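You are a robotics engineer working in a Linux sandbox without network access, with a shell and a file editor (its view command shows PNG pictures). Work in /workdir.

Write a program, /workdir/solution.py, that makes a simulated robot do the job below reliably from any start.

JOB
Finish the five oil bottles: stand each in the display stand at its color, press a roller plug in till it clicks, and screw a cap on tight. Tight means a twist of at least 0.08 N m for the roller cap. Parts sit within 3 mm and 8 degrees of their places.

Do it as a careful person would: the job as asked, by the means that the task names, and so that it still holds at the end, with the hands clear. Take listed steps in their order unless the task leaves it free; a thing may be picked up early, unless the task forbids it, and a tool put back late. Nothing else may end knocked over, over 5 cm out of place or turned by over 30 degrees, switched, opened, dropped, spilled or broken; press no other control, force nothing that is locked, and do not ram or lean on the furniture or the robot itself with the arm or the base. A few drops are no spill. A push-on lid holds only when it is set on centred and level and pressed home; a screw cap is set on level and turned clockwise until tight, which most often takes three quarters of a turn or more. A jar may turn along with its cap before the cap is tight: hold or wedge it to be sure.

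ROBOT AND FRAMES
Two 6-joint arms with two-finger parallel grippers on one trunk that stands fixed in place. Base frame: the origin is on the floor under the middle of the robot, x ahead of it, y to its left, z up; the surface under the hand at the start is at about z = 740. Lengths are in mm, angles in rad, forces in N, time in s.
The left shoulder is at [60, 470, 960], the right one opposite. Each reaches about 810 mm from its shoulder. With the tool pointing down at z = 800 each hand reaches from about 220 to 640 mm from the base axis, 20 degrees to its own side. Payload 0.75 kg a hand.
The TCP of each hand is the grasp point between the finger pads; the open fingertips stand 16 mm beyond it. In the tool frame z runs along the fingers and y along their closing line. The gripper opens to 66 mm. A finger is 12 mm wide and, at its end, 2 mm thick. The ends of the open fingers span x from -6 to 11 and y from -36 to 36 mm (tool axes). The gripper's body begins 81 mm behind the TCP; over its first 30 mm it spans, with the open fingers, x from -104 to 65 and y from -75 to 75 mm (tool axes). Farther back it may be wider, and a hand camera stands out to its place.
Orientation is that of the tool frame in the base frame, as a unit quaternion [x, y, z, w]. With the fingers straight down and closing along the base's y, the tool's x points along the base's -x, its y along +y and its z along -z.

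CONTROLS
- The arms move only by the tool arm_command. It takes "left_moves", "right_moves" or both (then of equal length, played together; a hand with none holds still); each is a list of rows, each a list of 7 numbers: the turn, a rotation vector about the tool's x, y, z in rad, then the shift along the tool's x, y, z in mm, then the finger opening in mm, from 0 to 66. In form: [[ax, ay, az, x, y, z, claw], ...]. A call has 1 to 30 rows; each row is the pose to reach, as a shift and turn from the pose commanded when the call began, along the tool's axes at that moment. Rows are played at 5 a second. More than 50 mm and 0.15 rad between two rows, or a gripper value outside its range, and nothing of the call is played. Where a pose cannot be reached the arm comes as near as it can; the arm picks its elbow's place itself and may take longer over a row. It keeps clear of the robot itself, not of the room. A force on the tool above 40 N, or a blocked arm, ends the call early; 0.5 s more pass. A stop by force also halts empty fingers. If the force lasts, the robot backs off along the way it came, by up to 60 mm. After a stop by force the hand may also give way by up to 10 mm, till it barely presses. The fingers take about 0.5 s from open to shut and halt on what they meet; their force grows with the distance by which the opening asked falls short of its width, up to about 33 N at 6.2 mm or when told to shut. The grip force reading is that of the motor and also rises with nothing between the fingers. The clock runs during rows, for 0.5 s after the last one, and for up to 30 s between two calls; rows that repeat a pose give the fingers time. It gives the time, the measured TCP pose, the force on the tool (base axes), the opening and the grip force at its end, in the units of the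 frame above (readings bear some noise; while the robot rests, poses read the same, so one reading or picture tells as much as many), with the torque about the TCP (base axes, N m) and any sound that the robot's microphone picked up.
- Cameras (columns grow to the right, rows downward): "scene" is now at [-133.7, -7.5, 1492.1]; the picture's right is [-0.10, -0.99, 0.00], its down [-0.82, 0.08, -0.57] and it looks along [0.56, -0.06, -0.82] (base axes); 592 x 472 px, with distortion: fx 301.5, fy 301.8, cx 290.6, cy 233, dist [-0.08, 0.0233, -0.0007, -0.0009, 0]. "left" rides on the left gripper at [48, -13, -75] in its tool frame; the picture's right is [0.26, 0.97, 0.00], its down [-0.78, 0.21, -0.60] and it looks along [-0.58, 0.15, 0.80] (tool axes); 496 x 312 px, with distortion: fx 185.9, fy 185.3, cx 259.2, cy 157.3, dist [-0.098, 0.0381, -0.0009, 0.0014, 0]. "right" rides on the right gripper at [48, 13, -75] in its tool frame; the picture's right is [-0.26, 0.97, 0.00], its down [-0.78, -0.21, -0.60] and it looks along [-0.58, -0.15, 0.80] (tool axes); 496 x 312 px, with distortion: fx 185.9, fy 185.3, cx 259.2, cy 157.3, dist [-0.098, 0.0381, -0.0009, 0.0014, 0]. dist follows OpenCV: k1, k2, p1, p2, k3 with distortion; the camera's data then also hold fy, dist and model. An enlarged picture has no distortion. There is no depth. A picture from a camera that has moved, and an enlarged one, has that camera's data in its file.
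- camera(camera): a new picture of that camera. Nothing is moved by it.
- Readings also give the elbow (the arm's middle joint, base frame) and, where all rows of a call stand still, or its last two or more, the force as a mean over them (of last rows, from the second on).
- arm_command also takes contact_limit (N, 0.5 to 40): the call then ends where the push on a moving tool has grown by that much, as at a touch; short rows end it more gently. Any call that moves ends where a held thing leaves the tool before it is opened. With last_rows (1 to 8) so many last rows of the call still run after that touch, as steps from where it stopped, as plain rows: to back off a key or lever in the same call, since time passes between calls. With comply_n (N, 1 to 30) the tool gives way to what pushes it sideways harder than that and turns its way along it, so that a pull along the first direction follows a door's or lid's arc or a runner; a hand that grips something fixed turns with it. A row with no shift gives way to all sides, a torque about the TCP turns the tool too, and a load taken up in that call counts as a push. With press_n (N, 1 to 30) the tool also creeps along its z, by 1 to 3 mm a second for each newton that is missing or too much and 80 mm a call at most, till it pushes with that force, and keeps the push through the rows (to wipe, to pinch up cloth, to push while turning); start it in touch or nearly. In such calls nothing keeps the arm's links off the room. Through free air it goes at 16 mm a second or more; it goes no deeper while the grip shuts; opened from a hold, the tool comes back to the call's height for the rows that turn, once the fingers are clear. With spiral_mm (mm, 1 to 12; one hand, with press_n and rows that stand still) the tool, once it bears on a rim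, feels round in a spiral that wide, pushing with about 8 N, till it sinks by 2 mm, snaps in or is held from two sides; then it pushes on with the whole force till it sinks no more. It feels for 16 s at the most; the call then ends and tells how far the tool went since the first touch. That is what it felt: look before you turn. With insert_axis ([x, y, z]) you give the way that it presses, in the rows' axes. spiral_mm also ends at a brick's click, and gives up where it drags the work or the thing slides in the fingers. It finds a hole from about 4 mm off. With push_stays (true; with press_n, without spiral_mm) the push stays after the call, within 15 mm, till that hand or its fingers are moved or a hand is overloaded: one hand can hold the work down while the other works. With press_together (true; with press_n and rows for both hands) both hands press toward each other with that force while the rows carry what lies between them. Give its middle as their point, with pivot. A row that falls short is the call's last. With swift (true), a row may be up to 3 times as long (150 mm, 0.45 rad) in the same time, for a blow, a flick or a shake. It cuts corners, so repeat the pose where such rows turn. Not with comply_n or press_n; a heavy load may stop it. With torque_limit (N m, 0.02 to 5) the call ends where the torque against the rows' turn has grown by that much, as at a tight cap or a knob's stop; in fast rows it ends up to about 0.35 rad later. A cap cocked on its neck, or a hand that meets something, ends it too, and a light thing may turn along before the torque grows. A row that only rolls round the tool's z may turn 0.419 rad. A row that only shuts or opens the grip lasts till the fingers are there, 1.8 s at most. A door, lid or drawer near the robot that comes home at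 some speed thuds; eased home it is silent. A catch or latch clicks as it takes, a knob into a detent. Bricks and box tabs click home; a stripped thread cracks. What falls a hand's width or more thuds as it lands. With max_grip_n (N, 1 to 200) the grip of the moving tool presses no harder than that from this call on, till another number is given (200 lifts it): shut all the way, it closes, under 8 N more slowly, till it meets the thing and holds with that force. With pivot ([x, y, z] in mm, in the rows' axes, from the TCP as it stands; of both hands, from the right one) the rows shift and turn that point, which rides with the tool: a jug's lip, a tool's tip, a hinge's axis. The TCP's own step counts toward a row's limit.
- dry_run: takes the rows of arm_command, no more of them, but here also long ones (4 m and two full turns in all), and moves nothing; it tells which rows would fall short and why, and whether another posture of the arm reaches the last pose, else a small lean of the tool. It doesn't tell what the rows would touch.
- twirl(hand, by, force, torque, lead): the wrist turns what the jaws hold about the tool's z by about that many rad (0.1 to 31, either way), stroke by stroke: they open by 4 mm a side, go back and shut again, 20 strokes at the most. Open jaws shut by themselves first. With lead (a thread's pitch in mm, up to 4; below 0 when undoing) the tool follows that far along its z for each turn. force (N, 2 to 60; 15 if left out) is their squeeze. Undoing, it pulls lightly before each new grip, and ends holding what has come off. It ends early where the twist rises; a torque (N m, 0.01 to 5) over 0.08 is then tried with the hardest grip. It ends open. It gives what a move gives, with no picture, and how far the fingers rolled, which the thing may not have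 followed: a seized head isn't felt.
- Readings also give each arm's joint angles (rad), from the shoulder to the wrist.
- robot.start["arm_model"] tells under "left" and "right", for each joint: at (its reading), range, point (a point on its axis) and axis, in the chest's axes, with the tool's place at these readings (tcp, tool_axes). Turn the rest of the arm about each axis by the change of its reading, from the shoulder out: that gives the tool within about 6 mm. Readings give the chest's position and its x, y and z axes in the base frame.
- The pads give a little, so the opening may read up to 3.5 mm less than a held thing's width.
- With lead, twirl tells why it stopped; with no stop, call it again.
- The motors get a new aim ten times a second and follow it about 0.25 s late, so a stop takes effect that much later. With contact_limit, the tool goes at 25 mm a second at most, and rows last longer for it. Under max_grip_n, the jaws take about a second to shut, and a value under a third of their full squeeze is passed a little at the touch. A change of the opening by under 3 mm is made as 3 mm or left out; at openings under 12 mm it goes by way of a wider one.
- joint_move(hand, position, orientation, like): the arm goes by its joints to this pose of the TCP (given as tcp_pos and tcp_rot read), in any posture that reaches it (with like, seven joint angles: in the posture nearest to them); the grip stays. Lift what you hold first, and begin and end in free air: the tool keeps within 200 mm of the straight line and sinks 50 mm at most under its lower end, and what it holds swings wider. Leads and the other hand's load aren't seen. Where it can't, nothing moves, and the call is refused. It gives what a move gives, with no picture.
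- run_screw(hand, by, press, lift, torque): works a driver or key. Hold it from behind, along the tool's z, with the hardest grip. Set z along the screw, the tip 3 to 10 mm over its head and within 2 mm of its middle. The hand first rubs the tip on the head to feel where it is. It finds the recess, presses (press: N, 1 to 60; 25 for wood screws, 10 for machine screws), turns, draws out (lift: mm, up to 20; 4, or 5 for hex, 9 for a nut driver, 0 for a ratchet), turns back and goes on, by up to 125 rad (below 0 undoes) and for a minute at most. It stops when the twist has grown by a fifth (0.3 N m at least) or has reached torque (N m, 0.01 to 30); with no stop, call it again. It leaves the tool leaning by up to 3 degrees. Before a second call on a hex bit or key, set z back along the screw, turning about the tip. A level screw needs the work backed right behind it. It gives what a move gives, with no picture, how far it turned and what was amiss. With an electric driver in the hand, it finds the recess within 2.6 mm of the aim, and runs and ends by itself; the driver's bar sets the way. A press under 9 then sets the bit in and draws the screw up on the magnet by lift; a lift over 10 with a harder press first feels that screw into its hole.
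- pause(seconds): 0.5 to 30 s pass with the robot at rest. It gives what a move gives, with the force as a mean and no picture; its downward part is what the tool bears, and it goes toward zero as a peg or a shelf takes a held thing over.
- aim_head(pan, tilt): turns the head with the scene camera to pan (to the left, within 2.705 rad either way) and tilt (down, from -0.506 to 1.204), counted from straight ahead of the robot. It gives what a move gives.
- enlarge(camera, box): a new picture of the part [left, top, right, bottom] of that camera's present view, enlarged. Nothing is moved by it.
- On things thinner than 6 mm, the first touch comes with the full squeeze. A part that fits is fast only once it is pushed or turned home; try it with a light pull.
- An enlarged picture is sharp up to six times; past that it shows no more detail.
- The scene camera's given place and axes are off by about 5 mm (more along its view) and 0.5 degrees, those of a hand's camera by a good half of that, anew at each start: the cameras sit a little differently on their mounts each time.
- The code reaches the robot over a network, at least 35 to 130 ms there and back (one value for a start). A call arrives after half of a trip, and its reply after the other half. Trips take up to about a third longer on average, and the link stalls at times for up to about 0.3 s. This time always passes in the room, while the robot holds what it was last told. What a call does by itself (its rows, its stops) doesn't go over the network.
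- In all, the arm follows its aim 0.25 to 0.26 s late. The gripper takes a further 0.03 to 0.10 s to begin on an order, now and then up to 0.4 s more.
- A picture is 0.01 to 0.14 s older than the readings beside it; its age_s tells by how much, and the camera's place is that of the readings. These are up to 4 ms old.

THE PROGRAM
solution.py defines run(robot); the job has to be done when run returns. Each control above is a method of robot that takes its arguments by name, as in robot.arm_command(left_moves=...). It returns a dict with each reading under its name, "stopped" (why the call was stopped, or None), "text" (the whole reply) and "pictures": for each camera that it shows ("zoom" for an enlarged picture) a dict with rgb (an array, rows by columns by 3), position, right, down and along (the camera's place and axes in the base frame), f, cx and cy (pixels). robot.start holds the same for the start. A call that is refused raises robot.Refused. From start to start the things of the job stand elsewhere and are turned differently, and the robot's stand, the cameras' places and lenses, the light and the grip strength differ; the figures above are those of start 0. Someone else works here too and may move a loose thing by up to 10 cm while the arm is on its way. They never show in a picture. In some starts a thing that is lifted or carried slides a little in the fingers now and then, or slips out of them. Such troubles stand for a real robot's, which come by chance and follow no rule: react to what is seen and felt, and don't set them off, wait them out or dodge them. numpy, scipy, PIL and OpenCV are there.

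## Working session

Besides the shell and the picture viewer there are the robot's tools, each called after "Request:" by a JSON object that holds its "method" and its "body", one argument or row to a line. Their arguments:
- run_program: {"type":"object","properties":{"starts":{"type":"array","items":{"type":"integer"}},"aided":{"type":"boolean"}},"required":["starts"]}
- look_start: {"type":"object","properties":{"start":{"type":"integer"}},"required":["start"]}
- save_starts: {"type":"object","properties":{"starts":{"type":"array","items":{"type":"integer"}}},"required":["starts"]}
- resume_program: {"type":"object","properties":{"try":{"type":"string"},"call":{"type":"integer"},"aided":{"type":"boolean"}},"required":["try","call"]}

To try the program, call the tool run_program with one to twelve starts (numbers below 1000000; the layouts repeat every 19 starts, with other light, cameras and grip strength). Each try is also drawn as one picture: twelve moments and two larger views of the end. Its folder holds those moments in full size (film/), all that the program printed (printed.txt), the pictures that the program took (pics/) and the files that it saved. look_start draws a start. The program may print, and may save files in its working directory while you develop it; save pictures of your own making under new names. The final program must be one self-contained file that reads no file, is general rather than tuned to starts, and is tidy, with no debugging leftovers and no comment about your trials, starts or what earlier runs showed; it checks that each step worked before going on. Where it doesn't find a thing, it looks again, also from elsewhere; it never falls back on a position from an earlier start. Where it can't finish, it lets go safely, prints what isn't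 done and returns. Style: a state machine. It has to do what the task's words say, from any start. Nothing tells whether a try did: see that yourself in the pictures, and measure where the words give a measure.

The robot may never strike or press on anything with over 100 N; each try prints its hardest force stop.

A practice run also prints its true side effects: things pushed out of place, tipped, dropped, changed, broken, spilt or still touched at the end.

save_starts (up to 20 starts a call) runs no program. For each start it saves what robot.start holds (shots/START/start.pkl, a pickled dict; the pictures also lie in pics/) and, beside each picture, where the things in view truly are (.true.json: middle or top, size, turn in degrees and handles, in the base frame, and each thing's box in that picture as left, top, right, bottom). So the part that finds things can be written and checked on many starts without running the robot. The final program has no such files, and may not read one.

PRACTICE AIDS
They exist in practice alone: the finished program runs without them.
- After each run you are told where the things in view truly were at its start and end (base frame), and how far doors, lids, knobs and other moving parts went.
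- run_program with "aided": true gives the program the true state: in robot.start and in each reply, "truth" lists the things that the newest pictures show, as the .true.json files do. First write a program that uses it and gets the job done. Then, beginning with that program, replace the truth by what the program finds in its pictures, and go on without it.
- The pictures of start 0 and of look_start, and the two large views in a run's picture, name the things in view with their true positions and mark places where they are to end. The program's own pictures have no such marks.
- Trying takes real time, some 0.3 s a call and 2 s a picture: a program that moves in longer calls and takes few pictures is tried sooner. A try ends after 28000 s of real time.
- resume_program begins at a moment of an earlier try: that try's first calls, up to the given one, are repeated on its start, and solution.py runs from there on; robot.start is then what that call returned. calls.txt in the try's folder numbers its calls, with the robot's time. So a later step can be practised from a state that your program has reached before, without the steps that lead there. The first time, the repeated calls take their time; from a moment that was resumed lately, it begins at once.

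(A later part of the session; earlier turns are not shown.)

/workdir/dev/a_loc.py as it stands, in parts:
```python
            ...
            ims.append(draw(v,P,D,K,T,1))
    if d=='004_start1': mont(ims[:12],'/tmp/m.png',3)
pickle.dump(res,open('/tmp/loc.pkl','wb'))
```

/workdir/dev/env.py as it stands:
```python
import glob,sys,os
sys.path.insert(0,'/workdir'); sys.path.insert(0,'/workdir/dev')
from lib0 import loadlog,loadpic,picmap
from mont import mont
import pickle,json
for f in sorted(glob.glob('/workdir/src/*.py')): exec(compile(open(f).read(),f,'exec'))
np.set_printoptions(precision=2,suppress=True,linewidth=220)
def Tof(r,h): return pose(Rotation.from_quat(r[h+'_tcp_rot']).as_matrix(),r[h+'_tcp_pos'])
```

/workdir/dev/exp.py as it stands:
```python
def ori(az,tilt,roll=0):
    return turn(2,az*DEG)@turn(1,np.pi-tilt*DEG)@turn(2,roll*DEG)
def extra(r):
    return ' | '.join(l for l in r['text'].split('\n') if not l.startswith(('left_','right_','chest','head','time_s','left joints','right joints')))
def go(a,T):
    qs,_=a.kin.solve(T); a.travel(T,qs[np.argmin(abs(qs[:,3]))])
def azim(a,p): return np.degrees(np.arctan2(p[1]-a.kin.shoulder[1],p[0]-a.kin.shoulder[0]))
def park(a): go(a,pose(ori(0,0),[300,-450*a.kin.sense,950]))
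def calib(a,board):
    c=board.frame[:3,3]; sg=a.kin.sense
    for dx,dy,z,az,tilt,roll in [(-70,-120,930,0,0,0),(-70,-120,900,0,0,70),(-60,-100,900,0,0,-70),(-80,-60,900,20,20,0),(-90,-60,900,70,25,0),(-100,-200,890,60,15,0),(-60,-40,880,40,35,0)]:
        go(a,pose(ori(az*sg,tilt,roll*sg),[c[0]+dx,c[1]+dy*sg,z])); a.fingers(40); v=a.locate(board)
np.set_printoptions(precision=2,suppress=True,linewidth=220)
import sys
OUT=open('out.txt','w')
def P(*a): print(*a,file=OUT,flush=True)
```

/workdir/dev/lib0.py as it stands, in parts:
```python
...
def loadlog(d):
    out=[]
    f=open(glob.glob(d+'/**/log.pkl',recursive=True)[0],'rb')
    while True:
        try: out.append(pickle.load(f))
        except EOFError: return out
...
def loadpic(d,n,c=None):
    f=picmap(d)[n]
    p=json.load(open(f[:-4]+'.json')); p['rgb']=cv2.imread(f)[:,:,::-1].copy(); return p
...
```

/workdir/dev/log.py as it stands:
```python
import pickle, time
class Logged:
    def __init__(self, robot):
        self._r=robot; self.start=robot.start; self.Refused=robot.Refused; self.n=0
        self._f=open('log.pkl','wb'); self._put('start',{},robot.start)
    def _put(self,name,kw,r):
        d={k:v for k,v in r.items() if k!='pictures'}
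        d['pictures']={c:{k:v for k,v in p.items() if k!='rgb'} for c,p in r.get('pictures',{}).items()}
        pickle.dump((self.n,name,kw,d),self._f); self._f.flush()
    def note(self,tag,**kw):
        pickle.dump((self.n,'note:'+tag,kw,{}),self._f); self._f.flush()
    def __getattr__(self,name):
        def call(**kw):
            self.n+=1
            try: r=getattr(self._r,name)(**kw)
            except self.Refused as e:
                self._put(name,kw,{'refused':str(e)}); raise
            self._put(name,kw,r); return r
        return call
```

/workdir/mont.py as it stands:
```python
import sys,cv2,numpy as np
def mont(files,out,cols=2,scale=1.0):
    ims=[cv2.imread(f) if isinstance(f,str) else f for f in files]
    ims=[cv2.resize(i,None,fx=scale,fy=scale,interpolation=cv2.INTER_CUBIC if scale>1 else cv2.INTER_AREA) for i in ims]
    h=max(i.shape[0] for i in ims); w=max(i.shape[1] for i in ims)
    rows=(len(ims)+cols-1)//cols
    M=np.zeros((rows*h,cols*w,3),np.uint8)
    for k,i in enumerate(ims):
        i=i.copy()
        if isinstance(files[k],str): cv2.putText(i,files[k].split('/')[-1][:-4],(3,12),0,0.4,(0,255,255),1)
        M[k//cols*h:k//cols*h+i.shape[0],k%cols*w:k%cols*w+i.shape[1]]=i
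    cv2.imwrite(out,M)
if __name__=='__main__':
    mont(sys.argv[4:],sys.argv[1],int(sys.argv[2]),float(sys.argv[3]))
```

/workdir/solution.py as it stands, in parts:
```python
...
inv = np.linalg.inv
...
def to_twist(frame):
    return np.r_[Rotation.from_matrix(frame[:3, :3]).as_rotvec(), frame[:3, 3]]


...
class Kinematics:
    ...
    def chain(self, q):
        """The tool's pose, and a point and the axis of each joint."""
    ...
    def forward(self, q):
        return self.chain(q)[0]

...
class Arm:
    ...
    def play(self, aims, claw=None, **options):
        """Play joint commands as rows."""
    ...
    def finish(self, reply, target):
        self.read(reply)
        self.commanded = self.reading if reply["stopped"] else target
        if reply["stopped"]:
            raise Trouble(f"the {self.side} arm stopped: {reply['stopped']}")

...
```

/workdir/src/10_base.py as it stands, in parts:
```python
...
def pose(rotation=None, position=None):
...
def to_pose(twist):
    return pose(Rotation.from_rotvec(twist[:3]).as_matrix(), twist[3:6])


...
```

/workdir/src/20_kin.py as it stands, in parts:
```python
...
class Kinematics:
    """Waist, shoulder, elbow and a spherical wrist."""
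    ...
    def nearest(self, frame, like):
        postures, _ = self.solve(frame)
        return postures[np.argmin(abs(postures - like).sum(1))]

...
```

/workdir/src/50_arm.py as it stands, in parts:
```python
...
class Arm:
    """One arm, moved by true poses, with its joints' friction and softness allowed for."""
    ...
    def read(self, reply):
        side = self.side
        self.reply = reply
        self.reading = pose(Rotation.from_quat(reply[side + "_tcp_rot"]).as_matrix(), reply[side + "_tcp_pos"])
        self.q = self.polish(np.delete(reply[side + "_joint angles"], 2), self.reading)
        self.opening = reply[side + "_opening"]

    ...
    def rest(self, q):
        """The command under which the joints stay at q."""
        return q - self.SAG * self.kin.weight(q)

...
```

Request:
{"method": "run_program", "body": {
  "starts": [1],
  "aided": true
}}

```text
start 1: the program ran to its end; ended at 200 s after 133 calls; force stops 0; side effects: none; picture: runs/006_start1/film.png
truly, at the start (base frame, mm): lavender blend bottle middle [308.0, 154.0, 783.0], turned 16.0 degrees; mint blend bottle middle [405.0, 263.0, 783.0], turned 121.0 degrees; rose blend bottle middle [380.0, 6.0, 783.0], turned -163.0 degrees; lemon blend bottle middle [331.0, 240.0, 783.0], turned -94.0 degrees; juniper blend bottle middle [410.0, 189.0, 783.0], turned 103.0 degrees; roller plug middle [370.0, -64.0, 756.0], turned -65.0 degrees; roller cap middle [426.0, -158.0, 759.0], turned -6.0 degrees; roller plug middle [397.0, -116.0, 756.0], turned -97.0 degrees; roller cap middle [437.0, -235.0, 765.0], turned 0.0 degrees; roller plug middle [327.0, -191.0, 756.0], turned -21.0 degrees; roller cap middle [437.0, -285.0, 765.0], turned 0.0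 degrees; roller plug middle [406.0, -210.0, 756.0], turned 88.0 degrees; roller cap middle [529.0, -192.0, 759.0], turned -27.0 degrees; roller plug middle [352.0, -345.0, 747.0], turned -125.0 degrees; roller cap middle [594.0, -251.0, 750.0], turned 88.0 degrees; display stand middle [482.0, -10.0, 763.0], turned -90.0 degrees
truly, at the end (base frame, mm): lavender blend bottle middle [308.0, 154.0, 783.0], turned 16.0 degrees; mint blend bottle middle [494.0, 35.0, 791.0], turned 106.0 degrees; rose blend bottle middle [494.0, -12.0, 791.0], turned -154.0 degrees; lemon blend bottle middle [495.0, -59.0, 791.0], turned -105.0 degrees; juniper blend bottle middle [410.0, 189.0, 783.0], turned 103.0 degrees; roller plug middle [370.0, -64.0, 756.0], turned -65.0 degrees; roller cap middle [426.0, -158.0, 759.0], turned -6.0 degrees; roller plug middle [397.0, -116.0, 756.0], turned -97.0 degrees; roller cap middle [437.0, -235.0, 765.0], turned 0.0 degrees; roller plug middle [327.0, -191.0, 756.0], turned -21.0 degrees; roller cap middle [437.0, -285.0, 765.0], turned 0.0 degrees; roller plug middle [406.0, -210.0, 756.0], turned 88.0 degrees; roller cap middle [529.0, -192.0, 759.0], turned -27.0 degrees; roller plug middle [352.0, -345.0, 747.0], turned -125.0 degrees; roller cap middle [594.0, -251.0, 750.0], turned 88.0 degrees
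```

```bash
cd /workdir; d=$(ls -d runs/* | tail -1); cat $d/out.txt; tail -1 $d/calls.txt
```

```text
[ 1.33  0.35 -0.13 -4.36  0.08 -2.35  0.14 -0.03  0.01 -0.38  1.01 -0.48  1.15 -4.54  0.75  0.   -0.03  0.08  0.02 -0.15  0.  ] 7
[-0.46  0.23 -0.21  1.37  1.67 -0.04 -0.21  0.02 -0.05  2.75  0.25 -2.34  3.76 -1.15  0.83  0.   -0.02  0.    0.02 -0.01  0.  ] 7
loc 346 0.817966903073286 [-0.48  0.24 -0.4 ]
line [-0.07  0.9   1.47] [-1.57 -4.97  2.66  9.52  3.61 -9.19] [-0.6, 0.2, -0.5] 
  settled 5 [ 1.03 -0.94  1.41]
18.7
line [ 0.46 -1.28 -1.38] [ 0.69  6.95 -7.95 -0.42  4.23 -3.19] [4.7, -6.9, 0.3] 
loc 171 0.890625 [-0.31 -0.4   0.47]
line [-0.35  1.04  2.19] [-0.52 -6.82  4.87 -1.09  2.49  1.94] [-3.7, 5.0, -1.7] 
  settled 5 [-0.67  0.43  0.09]
loc 142 0.6826923076923077 [-0.14  0.27 -0.26]
line [-0.63  0.01  1.85] [ 0.75 -4.07  0.23 -0.18  5.62  1.58] [-8.2, 8.0, -0.3] 
line [ 1.91 -1.7  10.81] [ -0.82 -17.1    0.14   2.91   0.36   1.32] [-4.1, 3.0, 2.3] 
line [-0.61 -1.35 -2.1 ] [ 1.55  5.85 -4.3   3.21  0.57 -0.73] [7.3, -7.6, -0.1] 
[('rose b', [492.0, -11.0, 791.0], -155.0, 0, [757.0, 826.0]), ('displa', [483.0, -10.0, 763.0], -90.0, 0, [749.0, 777.0])]
loc 197 0.8954545454545455 [-0.43  0.99  0.23]
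line [-3.35  0.78 -1.83] [ 4.95  1.2   7.38  4.13 -2.26 -4.69] [-2.2, 1.6, -4.0] 
  settled 5 [ 1.43 -0.35  1.15]
18.7
line [ 0.74 -1.77  0.07] [  1.17   4.85  -5.23  13.3   -0.47 -15.05] [2.0, -3.0, 0.9] 
loc 98 0.6666666666666666 [-0.89 -0.   -0.34]
line [-0.13  0.14  3.36] [-0.5  -6.19  0.59  2.89  4.92 -4.89] [-9.1, 9.4, -2.2] 
  settled 5 [-0.72 -0.1  -1.51]
loc 90 0.5232558139534884 [-0.53  0.52  0.2 ]
line [-0.3  -0.18  4.08] [-0.08 -9.24  5.82  3.49 -1.42 -2.62] [-6.0, 7.4, -1.4] 
line [ 2.62 -3.64 15.44] [  0.71 -18.21  -9.64  -1.86   5.74  -4.6 ] [-2.4, 2.6, 4.5] 
line [ 0.04  1.25 -3.69] [-2.03  4.2   1.74  3.97  1.37 -4.94] [0.5, 0.1, -2.2] 
[('lemon ', [494.0, -60.0, 791.0], -105.0, 0, [757.0, 826.0]), ('displa', [485.0, -12.0, 763.0], -90.0, 0, [749.0, 777.0])]
loc 123 0.7321428571428571 [-0.4   0.87  0.36]
line [-2.68  0.31 -1.37] [ -0.03  -0.54   3.87 -45.96   5.05  40.59] [-3.4, 1.5, -2.9] 
  settled 5 [ 0.51 -1.2   0.26]
18.7
line [ 1.7  -0.78  0.66] [  1.21   3.03  -5.56 -16.4   -0.21  18.13] [6.8, -1.7, 0.3] 
loc 57 0.2375 [-0.17 -0.04  0.09]
line [-0.11  2.01  1.18] [-2.25 -5.37  3.78  0.07  5.81  3.65] [-3.6, 4.9, -1.8] 
  settled 5 [-0.58 -2.04  1.37]
loc 130 0.5394190871369294 [-1.92  1.48 -0.62]
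line [-0.04 -0.23  3.55] [ 0.11 -7.85  3.92  1.79 -2.26 -0.16] [-4.1, 4.8, -0.7] 
line [ 2.08 -2.29  9.16] [  0.4  -13.65  -1.88  -1.43  -2.18  -3.92] [0.3, -0.3, 3.8] 
line [-0.72 -0.52 -1.3 ] [ 0.98  2.2  -0.07  2.84 -0.1  -5.15] [0.9, -1.7, -2.7] 
[('mint b', [494.0, 35.0, 791.0], 106.0, 0, [757.0, 826.0]), ('displa', [486.0, -12.0, 763.0], -90.0, 0, [749.0, 777.0])]
133 200.1 s pause
```

```bash
cd /workdir; cat > /tmp/a.py <<'E'
exec(open('/workdir/dev/env.py').read())
np.set_printoptions(precision=1,formatter={'float':lambda x:'%5.1f'%x})
d='/workdir/runs/006_start1'; L=loadlog(d)
a=Arm.__new__(Arm); a.side='left'; a.kin=Kinematics(L[0][3]['arm_model']['left'],L[0][3]['chest position']); a.read(L[0][3]); c=0
for n,name,kw,r in L:
    if name=='joint_move' and kw['hand']=='left': Tc=pose(Rotation.from_quat(kw['orientation']).as_matrix(),kw['position']); a.read(r)
    if name=='arm_command' and 'left_moves' in kw:
        rows=kw['left_moves']; q0=a.q; p0=a.reading[:3,3]; a.read(r)
        if len(rows)==5 and c<20:
            c+=1; qa=a.kin.nearest(Tc@to_pose(rows[0]),q0); qb=a.kin.nearest(Tc@to_pose(rows[-1]),q0)
            print(n,'push',(qa-a.rest(a.q))*1000,'moved',(a.q-q0)*1000,'err',(qb-a.rest(a.q))*1000)
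        Tc=Tc@to_pose(rows[-1])
zs=[n for n,name,kw,r in L if name=='enlarge']
mont([loadpic(d,n)['rgb'][:,:,::-1] for n in zs],'/tmp/m2.png',2,1)
E
python3 /tmp/a.py
```

```text
48 push [  3.2  20.8  -7.8  -7.6   0.1   8.8] moved [  1.4   1.2  -4.1  -5.4  -8.0   4.4] err [  0.2   3.8   1.5  -4.1   4.4   4.8]
49 push [  1.1  21.1   6.3   9.5   6.9  -9.7] moved [  0.8   2.6   5.5 -20.4   5.3  22.3] err [ -0.6   1.1  -4.1  16.3  -0.9 -17.5]
50 push [ -3.7  21.0  -4.3  27.9 -11.9 -30.7] moved [ -0.1   1.0 -11.2  -4.1   6.7   5.2] err [ -0.5   0.1   7.1  20.4  -7.6 -22.7]
51 push [ -4.5   7.5   8.8  19.3 -12.1 -26.2] moved [  0.4  -0.5  11.1   8.5  -3.9  -4.5] err [ -0.8   0.5  -4.0  11.8  -3.8 -18.2]
52 push [ -4.2  21.0  -3.1  13.5 -13.7 -16.8] moved [ -0.9   0.6 -10.2   5.8   1.6  -9.4] err [  0.1  -0.0   6.2   6.0  -5.4  -8.8]
58 push [  2.0  22.6  -5.3  -2.7  -4.1   5.7] moved [  1.5   1.2  -8.9   7.2  -2.7 -11.6] err [ -1.0   5.6   4.0  -6.2   0.2   9.7]
59 push [ -2.5  24.9   9.3  -7.1  -0.6   5.1] moved [ -2.3   1.6   7.2  -6.6   2.7  12.6] err [  1.3   3.9  -3.2   0.4  -2.6  -2.9]
60 push [  3.0  23.1 -11.8  -1.5  -0.7   3.1] moved [  1.5   1.8  -0.8   5.5  -8.0 -10.0] err [ -0.2   2.1  -2.5  -5.0   5.5   7.1]
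61 push [ -1.7  21.8  -4.7  -3.1   1.2   2.8] moved [ -0.4   1.3  -9.1  -9.4  11.0  12.3] err [  0.2   0.8   6.6   4.4  -5.6  -5.2]
62 push [  1.0  23.0   9.7   4.1  -7.4  -8.4] moved [  0.6  -1.3   9.4   3.8  -4.5  -1.0] err [ -0.4   2.0  -2.9   0.6  -1.1  -4.2]
64 push [ -2.3  17.7 -11.1   3.4  -0.7  -4.6] moved [ -0.2   0.5  -1.0   0.3  -5.5  -3.1] err [  0.2   0.7  -1.8  -0.1   3.6  -0.6]
74 push [ -1.7 -18.5  -9.5  -5.4   5.7   6.3] moved [ -6.2   0.3  -7.1  -2.3   0.9   2.4] err [  1.3  -1.5  -0.2  -1.9   1.4   2.3]
75 push [  5.0 -16.2  -5.8  -6.2   6.1   7.0] moved [  0.3  -3.6  -0.1  -0.7   0.7   1.2] err [  1.0   2.0  -0.1  -1.2   0.7   1.1]
76 push [  3.9  17.3  -3.8   5.5   8.0   1.7] moved [  1.9   2.1  -0.3 -12.7  -1.5   6.1] err [ -0.9  -0.1   0.2  11.5   2.1  -5.0]
77 push [ -2.9  -5.2   2.8   5.6   2.6  -9.3] moved [ -1.0   0.5   1.3  13.4   7.1  -1.0] err [  0.1  -0.6  -1.1  -1.9  -5.0  -4.0]
78 push [  1.6 -15.8  -8.0 -11.5  -4.2  -1.9] moved [ -0.8  -2.3  -3.3   6.1  -5.7 -10.1] err [  0.8   1.7   2.2  -8.0   0.7   6.1]
84 push [  3.4  22.8  -3.9  -7.3 -11.2   9.7] moved [  0.1   0.4  -5.9   0.9   2.0  -0.8] err [  0.4   5.8   5.4  -3.8  -6.9   5.7]
85 push [  1.9  23.1  10.0 -11.3  -9.7  14.2] moved [  1.8   3.7   8.6   0.9  -5.5  -0.5] err [ -1.4   2.1  -3.3  -4.7  -1.4   6.2]
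86 push [ -2.1  22.6  -5.5  -8.2 -10.8  10.5] moved [ -3.1   0.6  -7.1  -4.0   1.1   3.7] err [  1.7   1.6   3.8  -0.7  -2.5   2.5]
87 push [  2.5  18.6  20.7  -3.7 -13.3   2.6] moved [  2.8   4.0  -4.5  -4.5   2.6   7.9] err [ -1.1  -2.4   8.4   3.8  -5.0  -5.4]
```

View /tmp/m2.png

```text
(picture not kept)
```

```bash
cd /workdir; cat > dev/e4.py <<'E'
def run(robot):
    robot=Logged(robot)
    np.set_printoptions(formatter={'float':lambda x:'%5.1f'%x})
    L,a=Arm(robot,'left'),Arm(robot,'right')
    park(L)
    go(a,pose(ori(45,25),[490,-50,870]))
    q0=a.q.copy(); c0=a.rest(q0)
    def show(tag,aim):
        r=a.reply; F,pt,ax=a.kin.chain(a.q)
        tau=ax@r['right_ft_torque']+np.cross(ax,pt[3]-pt)@r.get('right_mean force',r['right_wrist_force'])/1000
        P(tag,'%6.1f'%r['time_s'],'cmd',(aim-c0)*1000,'q',(a.q-q0)*1000,'inferred cmd',((a.q-q0-tau/a.STIFFNESS)*1000)[[1,2,4]],extra(r))
    for j,seq in ((2,[0,6,10,14,18,22,10,0,-4,-8,-12,0]),(1,[10,16,20,24,28,10,-4,-10,-16,-20,0]),(4,[4,8,12,16,8,0,-4,0]),(3,[4,8,12,0,-4,0])):
        for s in seq:
            aim=c0+np.eye(6)[j]*s/1000; a.play([aim]*5); show(j,aim)
    aim=c0+np.eye(6)[1]*.015
    for i in range(4): a.play([aim]*15); show('h',aim)
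E
cat src/*.py dev/log.py dev/exp.py dev/e4.py > solution.py
```

```text
(no output)
```

Request:
{"method": "run_program", "body": {
  "starts": [1]
}}

```text
start 1: the program ran to its end; ended at 75 s after 43 calls; force stops 0; side effects: none; picture: runs/007_start1/film.png
truly, at the start (base frame, mm): lavender blend bottle middle [308.0, 154.0, 783.0], turned 16.0 degrees; mint blend bottle middle [405.0, 263.0, 783.0], turned 121.0 degrees; rose blend bottle middle [380.0, 6.0, 783.0], turned -163.0 degrees; lemon blend bottle middle [331.0, 240.0, 783.0], turned -94.0 degrees; juniper blend bottle middle [410.0, 189.0, 783.0], turned 103.0 degrees; roller plug middle [370.0, -64.0, 756.0], turned -65.0 degrees; roller cap middle [426.0, -158.0, 759.0], turned -6.0 degrees; roller plug middle [397.0, -116.0, 756.0], turned -97.0 degrees; roller cap middle [437.0, -235.0, 765.0], turned 0.0 degrees; roller plug middle [327.0, -191.0, 756.0], turned -21.0 degrees; roller cap middle [437.0, -285.0, 765.0], turned 0.0 degrees; roller plug middle [406.0, -210.0, 756.0], turned 88.0 degrees; roller cap middle [529.0, -192.0, 759.0], turned -27.0 degrees; roller plug middle [352.0, -345.0, 747.0], turned -125.0 degrees; roller cap middle [594.0, -251.0, 750.0], turned 88.0 degrees; display stand middle [482.0, -10.0, 763.0], turned -90.0 degrees
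truly, at the end (base frame, mm): lavender blend bottle middle [308.0, 154.0, 783.0], turned 16.0 degrees; mint blend bottle middle [405.0, 263.0, 783.0], turned 121.0 degrees; rose blend bottle middle [380.0, 6.0, 783.0], turned -163.0 degrees; lemon blend bottle middle [331.0, 240.0, 783.0], turned -94.0 degrees; juniper blend bottle middle [410.0, 189.0, 783.0], turned 103.0 degrees; roller plug middle [370.0, -64.0, 756.0], turned -65.0 degrees; roller cap middle [426.0, -158.0, 759.0], turned -6.0 degrees; roller plug middle [397.0, -116.0, 756.0], turned -97.0 degrees; roller cap middle [437.0, -235.0, 765.0], turned 0.0 degrees; roller plug middle [327.0, -191.0, 756.0], turned -21.0 degrees; roller cap middle [437.0, -285.0, 765.0], turned 0.0 degrees; roller plug middle [406.0, -210.0, 756.0], turned 88.0 degrees; roller cap middle [529.0, -192.0, 759.0], turned -27.0 degrees; roller plug middle [352.0, -345.0, 747.0], turned -125.0 degrees; roller cap middle [594.0, -251.0, 750.0], turned 88.0 degrees; display stand middle [482.0, -10.0, 763.0], turned -90.0 degrees
```

```bash
cd /workdir; d=$(ls -d runs/* | tail -1); cat $d/out.txt
```

```text
2    5.0 cmd [  0.0   0.0   0.0   0.0   0.0   0.0] q [  0.3   1.2  -0.3   0.9  -4.8  -0.5] inferred cmd [ -9.1   5.8  -8.5] 
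2    6.5 cmd [  0.0   0.0   6.0   0.0   0.0   0.0] q [  0.3   1.1   1.3  -0.3   2.1  -1.3] inferred cmd [ -6.0   5.0   7.5] 
2    8.1 cmd [  0.0   0.0  10.0   0.0   0.0   0.0] q [  0.3   1.1   4.0  -1.6   1.9   0.0] inferred cmd [ -8.9  10.8  -5.0] 
2    9.7 cmd [  0.0   0.0  14.0   0.0   0.0   0.0] q [  0.5   1.9  13.2  -1.0  -6.3   1.6] inferred cmd [-10.0  20.6 -12.6] 
2   11.2 cmd [  0.0   0.0  18.0   0.0   0.0   0.0] q [  0.3   0.4  14.8   0.2   2.2   1.6] inferred cmd [ -7.2  14.4   6.8] 
2   12.8 cmd [  0.0   0.0  22.0   0.0   0.0   0.0] q [ -0.0  -0.0  20.0   1.3  -0.8  -1.0] inferred cmd [-11.2  27.4  -7.1] 
2   14.3 cmd [  0.0   0.0  10.0   0.0   0.0   0.0] q [  0.7  -0.1  18.5  -6.3   1.2   1.7] inferred cmd [ -6.7  10.7   8.4] 
2   15.9 cmd [  0.0   0.0   0.0   0.0   0.0   0.0] q [  0.3   0.4   1.6  -4.0   5.6   1.2] inferred cmd [ -4.0  -7.3   7.8] 
2   17.4 cmd [  0.0   0.0  -4.0   0.0   0.0   0.0] q [ -0.1  -0.6   1.7  -2.3  -0.4   1.0] inferred cmd [-10.4  -0.8  -6.9] 
2   19.0 cmd [  0.0   0.0  -8.0   0.0   0.0   0.0] q [ -0.4  -1.4   2.0  -1.0  -2.1   0.2] inferred cmd [ -9.4  -5.5   1.9] 
2   20.6 cmd [  0.0   0.0 -12.0   0.0   0.0   0.0] q [ -0.1  -2.2  -4.3  -0.5  -0.2   1.1] inferred cmd [-12.8 -11.7  -7.8] 
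2   22.2 cmd [  0.0   0.0   0.0   0.0   0.0   0.0] q [  0.2  -1.6  -3.6   0.7   6.9  -0.1] inferred cmd [ -5.6  -5.2  13.4] 
1   23.8 cmd [  0.0  10.0   0.0   0.0   0.0   0.0] q [ -0.0  -1.7  -2.2   1.2   1.1  -0.6] inferred cmd [  4.0   0.2   8.4] 
1   25.3 cmd [  0.0  16.0   0.0   0.0   0.0   0.0] q [ -0.3  -0.9  -2.5   1.3   0.5  -0.8] inferred cmd [  7.8   2.7  -6.2] 
1   26.9 cmd [  0.0  20.0   0.0   0.0   0.0   0.0] q [ -0.2  -0.9  -0.8   1.2  -1.0  -0.7] inferred cmd [ 10.8   5.0  -4.6] 
1   28.4 cmd [  0.0  24.0   0.0   0.0   0.0   0.0] q [ -0.3   1.3  -0.5   1.3  -3.7  -0.8] inferred cmd [ 15.3   5.9 -10.4] 
1   30.0 cmd [  0.0  28.0   0.0   0.0   0.0   0.0] q [  0.1   8.0  -0.8  -0.1   3.2   0.8] inferred cmd [ 20.2  -0.7  -3.7] 
1   31.5 cmd [  0.0  10.0   0.0   0.0   0.0   0.0] q [  0.5   7.7   0.0  -1.2   0.9   3.3] inferred cmd [  0.6   3.8  -4.4] 
1   33.1 cmd [  0.0  -4.0   0.0   0.0   0.0   0.0] q [ -0.0   7.3  -0.3   2.5   2.8  -0.6] inferred cmd [-12.3  -0.7  -0.3] 
1   34.6 cmd [  0.0 -10.0   0.0   0.0   0.0   0.0] q [ -0.2   6.5   0.4  -0.8   2.1   0.9] inferred cmd [-20.8  -1.0  -3.3] 
1   36.2 cmd [  0.0 -16.0   0.0   0.0   0.0   0.0] q [ -0.3   1.4   1.6   0.5   3.5   1.8] inferred cmd [-28.1  -1.3   2.2] 
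1   37.7 cmd [  0.0 -20.0   0.0   0.0   0.0   0.0] q [ -0.4  -0.3   0.6   2.5   5.4   0.8] inferred cmd [-28.9  -6.2  12.3] 
1   39.3 cmd [  0.0   0.0   0.0   0.0   0.0   0.0] q [ -0.2  -1.1   0.8  -2.4   0.8   1.1] inferred cmd [-13.3   5.1  -5.7] 
4   40.9 cmd [  0.0   0.0   0.0   0.0   4.0   0.0] q [ -0.2  -1.5   1.5  -2.4   0.7   1.1] inferred cmd [-11.1   4.0  -3.0] 
4   42.4 cmd [  0.0   0.0   0.0   0.0   8.0   0.0] q [ -0.1  -1.7   1.1  -1.2   9.6   1.2] inferred cmd [-12.4   0.2   1.6] 
4   44.0 cmd [  0.0   0.0   0.0   0.0  12.0   0.0] q [  0.3  -2.2   2.7  -2.8   5.0   2.3] inferred cmd [-10.9   8.4  -1.3] 
4   45.5 cmd [  0.0   0.0   0.0   0.0  16.0   0.0] q [  0.0  -1.8  -0.1  -2.6  18.2   2.7] inferred cmd [ -5.5  -7.5  22.0] 
4   47.1 cmd [  0.0   0.0   0.0   0.0   8.0   0.0] q [  1.1  -1.5  -0.9  -7.4  11.1   4.1] inferred cmd [ -5.0  -2.1   7.9] 
4   48.6 cmd [  0.0   0.0   0.0   0.0   0.0   0.0] q [  1.0  -2.1   0.1   3.3   5.2   1.9] inferred cmd [ -5.8  -0.5  -1.6] 
4   50.2 cmd [  0.0   0.0   0.0   0.0  -4.0   0.0] q [  0.6  -2.4   0.6  -0.6  -4.5   0.1] inferred cmd [ -8.0   4.2 -10.2] 
4   51.7 cmd [  0.0   0.0   0.0   0.0   0.0   0.0] q [  0.6  -2.5   0.9  -0.9  -5.3   0.3] inferred cmd [-10.5   6.7 -12.8] 
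3   53.3 cmd [  0.0   0.0   0.0   4.0   0.0   0.0] q [  0.7  -3.2   1.7   7.6  -5.3  -1.6] inferred cmd [ -7.9   4.9  -1.3] 
3   54.8 cmd [  0.0   0.0   0.0   8.0   0.0   0.0] q [  0.6  -3.5   2.0   7.6  -5.4  -1.8] inferred cmd [-11.3   2.3  -1.7] 
3   56.4 cmd [  0.0   0.0   0.0  12.0   0.0   0.0] q [  0.6  -3.6   1.6   7.6  -4.6  -1.8] inferred cmd [ -6.6  -0.9   2.1] 
3   58.0 cmd [  0.0   0.0   0.0   0.0   0.0   0.0] q [  0.6  -3.3   0.0   3.1  -2.7  -1.9] inferred cmd [ -7.0  -2.9   2.7] 
3   59.5 cmd [  0.0   0.0   0.0  -4.0   0.0   0.0] q [  1.0  -1.8  -1.8  -2.5  -2.8  -0.5] inferred cmd [ -3.9  -3.2  -0.7] 
3   61.1 cmd [  0.0   0.0   0.0   0.0   0.0   0.0] q [  1.0  -1.7  -1.8  -2.5  -3.0  -0.5] inferred cmd [ -5.4   1.2  -5.3] 
h   64.6 cmd [  0.0  15.0   0.0   0.0   0.0   0.0] q [  0.2  -3.3   2.0  -0.3  -0.4  -2.3] inferred cmd [  7.8   0.4   5.3] 
h   68.2 cmd [  0.0  15.0   0.0   0.0   0.0   0.0] q [  0.2  -2.0  -0.3  -1.6   2.7  -0.9] inferred cmd [  8.4  -1.7   7.7] 
h   71.7 cmd [  0.0  15.0   0.0   0.0   0.0   0.0] q [  0.5  -1.3  -0.4  -1.7   2.4  -0.7] inferred cmd [  7.7   0.5   4.1] 
h   75.3 cmd [  0.0  15.0   0.0   0.0   0.0   0.0] q [  0.4  -0.1  -1.1  -0.9   3.5  -1.1] inferred cmd [  9.2  -0.2   5.1] 
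```

```bash
cd /workdir; cat > dev/e4.py <<'E'
def run(robot):
    robot=Logged(robot)
    np.set_printoptions(formatter={'float':lambda x:'%5.1f'%x})
    L,a=Arm(robot,'left'),Arm(robot,'right')
    park(L)
    go(a,pose(ori(45,25),[490,-50,870]))
    a.play([a.rest(a.q)]*5)
    q0=a.q.copy()
    def do(tag,rows):
        r=robot.arm_command(right_moves=[[*x,66] for x in rows]); a.finish(r,a.commanded@to_pose(np.array(rows[-1],float)))
        r=robot.pause(seconds=1); a.read(r)
        aim=a.kin.nearest(a.commanded,a.q); F,pt,ax=a.kin.chain(a.q)
        tau=ax@r['right_ft_torque']+np.cross(ax,pt[3]-pt)@r.get('right_mean force',r['right_wrist_force'])/1000
        e=(a.rest(a.q)-tau/a.STIFFNESS-aim)*[0,1,1,0,1,0]+[0,.008,0,0,0,0]
        P('%-8s'%tag,'q',(a.q-q0)*1000,'aim err',e[[1,2,4]]*1000,(to_twist(inv(F)@a.kin.forward(a.q+e))*[1e3,1e3,1e3,1,1,1])[[1,3,5]])
    for i in range(3): do('zero',[[0]*6])
    for i in range(6): do('x.05',[[0,0,0,.05,0,0]])
    for i in range(6): do('x.4',[[0,0,0,.4,0,0]])
    for i in range(8): do('x+-3',[[0,0,0,3*(-1)**i,0,0]])
    for i in range(6): do('y+-3',[[0,0,0,0,3*(-1)**i,0]])
    for i in range(6): do('slow+-3',[[0,0,0,.3*k*(-1)**i,0,0] for k in range(1,11)])
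    for i in range(4): do('z+-30',[[0,0,0,0,0,-30*(-1)**i]])
    for i in range(6): do('ry.002',[[0,.002,0,0,0,0]])
E
cat src/*.py dev/log.py dev/exp.py dev/e4.py > solution.py
```

```text
(no output)
```

Request:
{"method": "run_program", "body": {
  "starts": [1],
  "aided": true
}}

```text
start 1: the program ran to its end; ended at 120 s after 93 calls; force stops 0; side effects: none; picture: runs/008_start1/film.png
truly, at the start (base frame, mm): lavender blend bottle middle [308.0, 154.0, 783.0], turned 16.0 degrees; mint blend bottle middle [405.0, 263.0, 783.0], turned 121.0 degrees; rose blend bottle middle [380.0, 6.0, 783.0], turned -163.0 degrees; lemon blend bottle middle [331.0, 240.0, 783.0], turned -94.0 degrees; juniper blend bottle middle [410.0, 189.0, 783.0], turned 103.0 degrees; roller plug middle [370.0, -64.0, 756.0], turned -65.0 degrees; roller cap middle [426.0, -158.0, 759.0], turned -6.0 degrees; roller plug middle [397.0, -116.0, 756.0], turned -97.0 degrees; roller cap middle [437.0, -235.0, 765.0], turned 0.0 degrees; roller plug middle [327.0, -191.0, 756.0], turned -21.0 degrees; roller cap middle [437.0, -285.0, 765.0], turned 0.0 degrees; roller plug middle [406.0, -210.0, 756.0], turned 88.0 degrees; roller cap middle [529.0, -192.0, 759.0], turned -27.0 degrees; roller plug middle [352.0, -345.0, 747.0], turned -125.0 degrees; roller cap middle [594.0, -251.0, 750.0], turned 88.0 degrees; display stand middle [482.0, -10.0, 763.0], turned -90.0 degrees
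truly, at the end (base frame, mm): lavender blend bottle middle [308.0, 154.0, 783.0], turned 16.0 degrees; mint blend bottle middle [405.0, 263.0, 783.0], turned 121.0 degrees; rose blend bottle middle [380.0, 6.0, 783.0], turned -163.0 degrees; lemon blend bottle middle [331.0, 240.0, 783.0], turned -94.0 degrees; juniper blend bottle middle [410.0, 189.0, 783.0], turned 103.0 degrees; roller plug middle [370.0, -64.0, 756.0], turned -65.0 degrees; roller cap middle [426.0, -158.0, 759.0], turned -6.0 degrees; roller plug middle [397.0, -116.0, 756.0], turned -97.0 degrees; roller cap middle [437.0, -235.0, 765.0], turned 0.0 degrees; roller plug middle [327.0, -191.0, 756.0], turned -21.0 degrees; roller cap middle [437.0, -285.0, 765.0], turned 0.0 degrees; roller plug middle [406.0, -210.0, 756.0], turned 88.0 degrees; roller cap middle [529.0, -192.0, 759.0], turned -27.0 degrees; roller plug middle [352.0, -345.0, 747.0], turned -125.0 degrees; roller cap middle [594.0, -251.0, 750.0], turned 88.0 degrees; display stand middle [482.0, -10.0, 763.0], turned -90.0 degrees
```

```bash
cd /workdir; d=$(ls -d runs/* | tail -1); cat $d/out.txt
```

```text
zero     q [ -0.0  -0.5   0.8   0.0  -0.3  -0.0] aim err [ -0.2   2.0  -6.9] [ -5.1  -0.6   0.3]
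zero     q [  0.1  -0.8   1.1  -0.0  -0.2   0.1] aim err [ -0.3   1.7  -6.2] [ -4.9  -0.7   0.2]
zero     q [ -0.0  -1.2   1.5   0.0  -0.2  -0.0] aim err [ -0.4   1.4  -6.6] [ -5.6  -0.9   0.1]
x.05     q [ -0.0  -1.4   1.4   0.0  -0.0  -0.0] aim err [ -0.2   0.6  -5.5] [ -5.0  -0.9   0.0]
x.05     q [  0.4  -2.6   3.4  -1.1  -2.2   2.5] aim err [  0.2   2.4  -6.2] [ -3.6  -0.2   0.6]
x.05     q [ -0.3  -2.1   2.0   1.9  -1.0   0.5] aim err [ -1.4   1.1  -9.5] [ -9.8  -1.9  -0.5]
x.05     q [ -0.5  -2.5   3.5   2.3  -1.9   0.1] aim err [ -2.1   6.4  -9.7] [ -5.4   0.0   0.3]
x.05     q [ -0.5  -3.1   4.1   2.3  -1.9   0.1] aim err [ -1.8   1.4  -3.2] [ -3.6  -0.7  -0.6]
x.05     q [ -0.5  -3.5   5.4   2.3  -2.8   0.1] aim err [ -3.5   6.8 -10.8] [ -7.4  -0.5  -0.3]
x.4      q [ -0.7  -4.0   6.5   2.4  -3.2  -0.1] aim err [ -2.1   5.2  -8.2] [ -5.1  -0.2   0.0]
x.4      q [ -0.7  -4.5   7.5   2.4  -3.7  -0.2] aim err [ -0.4   2.5  -7.2] [ -5.1  -0.5   0.3]
x.4      q [ -0.8  -4.7   7.8   2.5  -3.8  -0.3] aim err [  0.4  -0.7  -5.3] [ -5.7  -1.2   0.0]
x.4      q [ -0.4  -5.3  13.0   0.4  -7.7   1.1] aim err [ -2.7   6.9  -9.7] [ -5.4   0.0   0.1]
x.4      q [ -0.2  -5.9  14.4   0.3  -8.4   1.2] aim err [ -1.6   3.2  -6.7] [ -5.1  -0.5  -0.1]
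x.4      q [ -0.5  -6.2  15.6   0.4  -9.5   0.9] aim err [ -2.8   3.7  -8.9] [ -8.0  -1.2  -0.6]
x+-3     q [ -0.6  -6.8  36.7   1.9 -21.8  -1.0] aim err [ -3.1   6.9  -9.8] [ -6.0  -0.1  -0.1]
x+-3     q [ -1.1  -7.9  32.2   2.0 -15.6  -1.5] aim err [ -5.7   3.2  -2.2] [ -4.6  -1.0  -2.2]
x+-3     q [ -1.3  -9.2  37.0   3.2 -21.4  -2.3] aim err [ -5.2   6.7  -8.5] [ -7.1  -0.7  -1.3]
x+-3     q [ -1.4  -9.9  35.8   3.3 -19.6  -2.4] aim err [ -7.0  10.4  -7.2] [ -3.8   0.6  -1.3]
x+-3     q [ -1.3 -10.8  36.8   3.2 -19.6  -2.3] aim err [ -6.3   6.2  -7.0] [ -7.1  -0.9  -1.9]
x+-3     q [ -1.0 -11.5  33.5   3.2 -15.8  -2.0] aim err [ -4.7   5.7  -2.1] [ -1.1   0.4  -1.2]
x+-3     q [ -0.6 -11.8  35.0   2.2 -19.2  -1.1] aim err [ -6.4   4.2  -6.6] [ -8.8  -1.7  -2.3]
x+-3     q [ -0.9 -11.5  29.6   2.4 -14.6  -1.5] aim err [ -1.1   1.5  -0.8] [ -0.5   0.1  -0.2]
y+-3     q [  1.9 -11.2  27.2   0.3 -14.3   1.4] aim err [ -0.5   2.5  -4.4] [ -2.4  -0.0   0.3]
y+-3     q [  1.0 -12.7  28.1   2.0 -15.8  -0.2] aim err [ -0.8   4.6  -3.8] [ -0.0   0.9   0.5]
y+-3     q [  3.3 -12.9  26.0   0.5 -13.9   3.0] aim err [ -1.2   2.4  -3.9] [ -2.7  -0.2  -0.1]
y+-3     q [  2.4 -12.2  22.8   0.7 -11.9   2.1] aim err [  0.2  -1.8  -2.1] [ -3.8  -1.1  -0.3]
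y+-3     q [  3.1 -12.9  23.5  -0.5 -13.5   5.0] aim err [ -0.8   3.2  -8.1] [ -5.7  -0.6   0.2]
y+-3     q [  2.2 -12.7  22.0   0.1 -12.4   3.7] aim err [  1.7   0.4  -2.6] [ -0.6   0.2   0.9]
slow+-3  q [  0.8 -14.5  33.6   2.1 -19.8   1.2] aim err [ -2.4   3.2  -7.5] [ -6.6  -0.9  -0.5]
slow+-3  q [  0.4 -14.4  26.8   1.3 -14.9   1.2] aim err [  3.2  -0.6  -1.9] [  0.7   0.5   1.5]
slow+-3  q [ -0.2 -15.8  37.1   2.5 -21.4  -1.6] aim err [ -4.1   7.1  -9.1] [ -6.0  -0.2  -0.6]
slow+-3  q [ -0.1 -16.5  35.6   2.3 -19.4   0.3] aim err [ -7.6  11.1  -6.6] [ -3.0   0.8  -1.5]
slow+-3  q [ -0.2 -16.9  36.4   2.4 -20.1   0.1] aim err [ -5.4   5.7  -7.4] [ -7.1  -0.9  -1.5]
slow+-3  q [ -0.4 -17.6  32.4   2.3 -15.3   0.1] aim err [ -3.5   4.0  -2.5] [ -2.1  -0.0  -0.9]
z+-30    q [  0.0 -71.8  61.3   1.3  18.9   0.2] aim err [ -5.3   4.1  -0.6] [ -1.8  -0.1  -1.8]
z+-30    q [ -0.5 -36.4  35.0   2.5 -10.5  -0.8] aim err [ -3.4   8.3  -9.6] [ -4.6   0.4   0.0]
z+-30    q [ -0.4 -71.7  61.8   1.4  18.5  -0.2] aim err [ -2.7   5.7  -0.7] [  2.3   1.4  -0.1]
z+-30    q [ -0.5 -32.0  30.6   2.5 -10.3  -0.7] aim err [  0.0   4.4  -9.0] [ -4.5   0.1   0.9]
ry.002   q [ -0.2 -31.3  29.6   1.5 -11.6   0.0] aim err [ -1.0   8.9 -13.6] [ -5.7   0.7   1.3]
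ry.002   q [ -0.2 -26.6  18.2   2.5   3.4   0.3] aim err [  4.2  -4.0  10.5] [ 10.7   1.8   1.3]
ry.002   q [ -0.2 -25.3  15.6   1.7   2.9   0.7] aim err [  3.8  -3.3   6.5] [  7.0   1.2   1.2]
ry.002   q [ -0.2 -24.3  13.2   1.7   3.9   0.7] aim err [  2.8  -1.1   2.1] [  3.8   0.9   1.2]
ry.002   q [  0.1 -24.5  13.7   0.9   2.0   0.6] aim err [  0.5   3.1  -3.6] [  0.0   0.7   0.9]
ry.002   q [  0.3 -24.3  12.7   0.9   2.6   0.9] aim err [ -0.7   6.5  -9.0] [ -3.2   0.6   1.0]
```

```bash
cd /workdir; cat > dev/e4.py <<'E'
def run(robot):
    robot=Logged(robot)
    np.set_printoptions(formatter={'float':lambda x:'%.1f'%x})
    L,a=Arm(robot,'left'),Arm(robot,'right')
    park(L)
    for T in (pose(ori(0,0),[450,-470,900]),pose(ori(45,25),[450,-80,870])):
      go(a,T)
      for j,st,n in ((5,.0015,36),(4,.0015,36),(0,.0004,24)):
        c0=a.rest(a.q)+np.eye(6)[j]*.012; a.play([c0]*3); q0=a.q; out=[]
        for i in range(n):
            a.play([c0+np.eye(6)[j]*st*(i+1)]*2); out.append((a.q-q0)[j]*1000)
        P(j,st,np.array(out))
E
cat src/*.py dev/log.py dev/exp.py dev/e4.py > solution.py
```

```text
(no output)
```

Request:
{"method": "run_program", "body": {
  "starts": [1],
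  "aided": true
}}

```text
start 1: the program ran to its end; ended at 196 s after 201 calls; force stops 0; side effects: none; picture: runs/009_start1/film.png
truly, at the start (base frame, mm): lavender blend bottle middle [308.0, 154.0, 783.0], turned 16.0 degrees; mint blend bottle middle [405.0, 263.0, 783.0], turned 121.0 degrees; rose blend bottle middle [380.0, 6.0, 783.0], turned -163.0 degrees; lemon blend bottle middle [331.0, 240.0, 783.0], turned -94.0 degrees; juniper blend bottle middle [410.0, 189.0, 783.0], turned 103.0 degrees; roller plug middle [370.0, -64.0, 756.0], turned -65.0 degrees; roller cap middle [426.0, -158.0, 759.0], turned -6.0 degrees; roller plug middle [397.0, -116.0, 756.0], turned -97.0 degrees; roller cap middle [437.0, -235.0, 765.0], turned 0.0 degrees; roller plug middle [327.0, -191.0, 756.0], turned -21.0 degrees; roller cap middle [437.0, -285.0, 765.0], turned 0.0 degrees; roller plug middle [406.0, -210.0, 756.0], turned 88.0 degrees; roller cap middle [529.0, -192.0, 759.0], turned -27.0 degrees; roller plug middle [352.0, -345.0, 747.0], turned -125.0 degrees; roller cap middle [594.0, -251.0, 750.0], turned 88.0 degrees; display stand middle [482.0, -10.0, 763.0], turned -90.0 degrees
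truly, at the end (base frame, mm): lavender blend bottle middle [308.0, 154.0, 783.0], turned 16.0 degrees; mint blend bottle middle [405.0, 263.0, 783.0], turned 121.0 degrees; rose blend bottle middle [380.0, 6.0, 783.0], turned -163.0 degrees; lemon blend bottle middle [331.0, 240.0, 783.0], turned -94.0 degrees; juniper blend bottle middle [410.0, 189.0, 783.0], turned 103.0 degrees; roller plug middle [370.0, -64.0, 756.0], turned -65.0 degrees; roller cap middle [426.0, -158.0, 759.0], turned -6.0 degrees; roller plug middle [397.0, -116.0, 756.0], turned -97.0 degrees; roller cap middle [437.0, -235.0, 765.0], turned 0.0 degrees; roller plug middle [327.0, -191.0, 756.0], turned -21.0 degrees; roller cap middle [437.0, -285.0, 765.0], turned 0.0 degrees; roller plug middle [406.0, -210.0, 756.0], turned 88.0 degrees; roller cap middle [529.0, -192.0, 759.0], turned -27.0 degrees; roller plug middle [352.0, -345.0, 747.0], turned -125.0 degrees; roller cap middle [594.0, -251.0, 750.0], turned 88.0 degrees; display stand middle [482.0, -10.0, 763.0], turned -90.0 degrees
```

```bash
cd /workdir; d=$(ls -d runs/* | tail -1); cat $d/out.txt
```

```text
5 0.0015 [4.3 4.3 4.3 9.6 9.6 9.6 9.6 13.8 13.8 13.8 17.8 17.8 17.8 22.0 22.0 22.0 27.7 27.5 29.9 29.9 29.9 29.9 37.4 41.5 41.5 41.5 43.7 43.8 45.9 45.9 45.7 45.7 45.7 52.0 52.2 52.2]
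4 0.0015 [0.0 0.0 -2.4 3.8 4.4 5.0 6.8 6.8 7.0 6.9 8.7 8.6 8.2 7.6 20.0 20.4 20.7 21.0 21.0 20.9 21.2 23.2 36.4 35.1 35.7 36.0 36.0 36.3 36.3 36.2 37.9 37.5 50.1 50.7 51.1 51.1]
0 0.0004 [0.3 0.3 0.6 3.4 3.4 3.4 3.6 3.9 3.9 4.2 6.6 6.8 6.8 7.1 9.3 9.6 9.6 9.8 10.1 12.9 13.2 13.2 13.5 13.6]
5 0.0015 [-0.1 -0.1 -0.1 2.4 2.0 2.3 3.4 14.0 14.2 26.9 26.9 26.9 27.0 27.0 30.3 28.0 27.8 28.1 28.1 28.1 28.1 33.2 33.0 42.8 43.2 43.2 44.3 44.3 44.3 43.8 45.3 46.0 49.2 49.2 49.2 49.5]
4 0.0015 [2.4 3.6 9.1 9.1 18.3 16.6 22.8 23.8 22.0 26.8 27.2 27.4 32.9 33.4 33.6 33.6 33.2 33.2 35.2 34.7 44.3 44.5 50.6 51.4 52.1 52.1 53.7 53.9 53.9 53.4 53.7 53.4 53.0 63.5 63.6 63.9]
0 0.0004 [0.4 0.5 0.1 0.2 0.3 2.3 2.6 2.8 2.9 3.3 5.2 4.9 5.1 5.2 5.3 5.7 7.0 7.6 7.9 8.8 8.9 8.9 9.1 9.2]
```

```bash
cd /workdir; cat > /tmp/a.py <<'E'
exec(open('/workdir/dev/env.py').read())
d='/workdir/runs/009_start1'; L=loadlog(d)
a=Arm.__new__(Arm); h=a.side='right'; a.kin=Kinematics(L[0][3]['arm_model'][h],L[0][3]['chest position']); a.read(L[0][3]); D=[]
for n,name,kw,r in L:
    if name=='joint_move' and kw['hand']==h: Tc=pose(Rotation.from_quat(kw['orientation']).as_matrix(),kw['position']); a.read(r); q0=a.q
    if name=='arm_command':
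        rows=kw[h+'_moves']; a.read(r); Tc=Tc@to_pose(rows[-1])
        F,pt,ax=a.kin.chain(a.q)
        tau=ax@r['right_ft_torque']+np.cross(ax,pt[3]-pt)@r.get('right_mean force',r['right_wrist_force'])/1000
        D.append((a.kin.nearest(Tc,a.q)-a.rest(q0),a.q-q0,a.q-q0-tau/a.STIFFNESS))
D=np.array(D)*1000
im=np.full((6*170,1400,3),255,np.uint8)
for j in range(6):
    lo,hi=D[:,:,j].min(),D[:,:,j].max()
    for k,c in ((2,(0,190,0)),(0,(0,0,0)),(1,(0,0,255))):
        cv2.polylines(im,[np.c_[np.arange(len(D))*7,j*170+165-(D[:,k,j]-lo)/(hi-lo)*160].astype(np.int32)],False,c,1,cv2.LINE_AA)
    cv2.putText(im,'q%d %.0f..%.0f'%(j+1,lo,hi),(3,j*170+15),0,.5,(255,0,0))
cv2.imwrite('/tmp/m.png',im)
E
python3 /tmp/a.py
```

```text
(no output)
```

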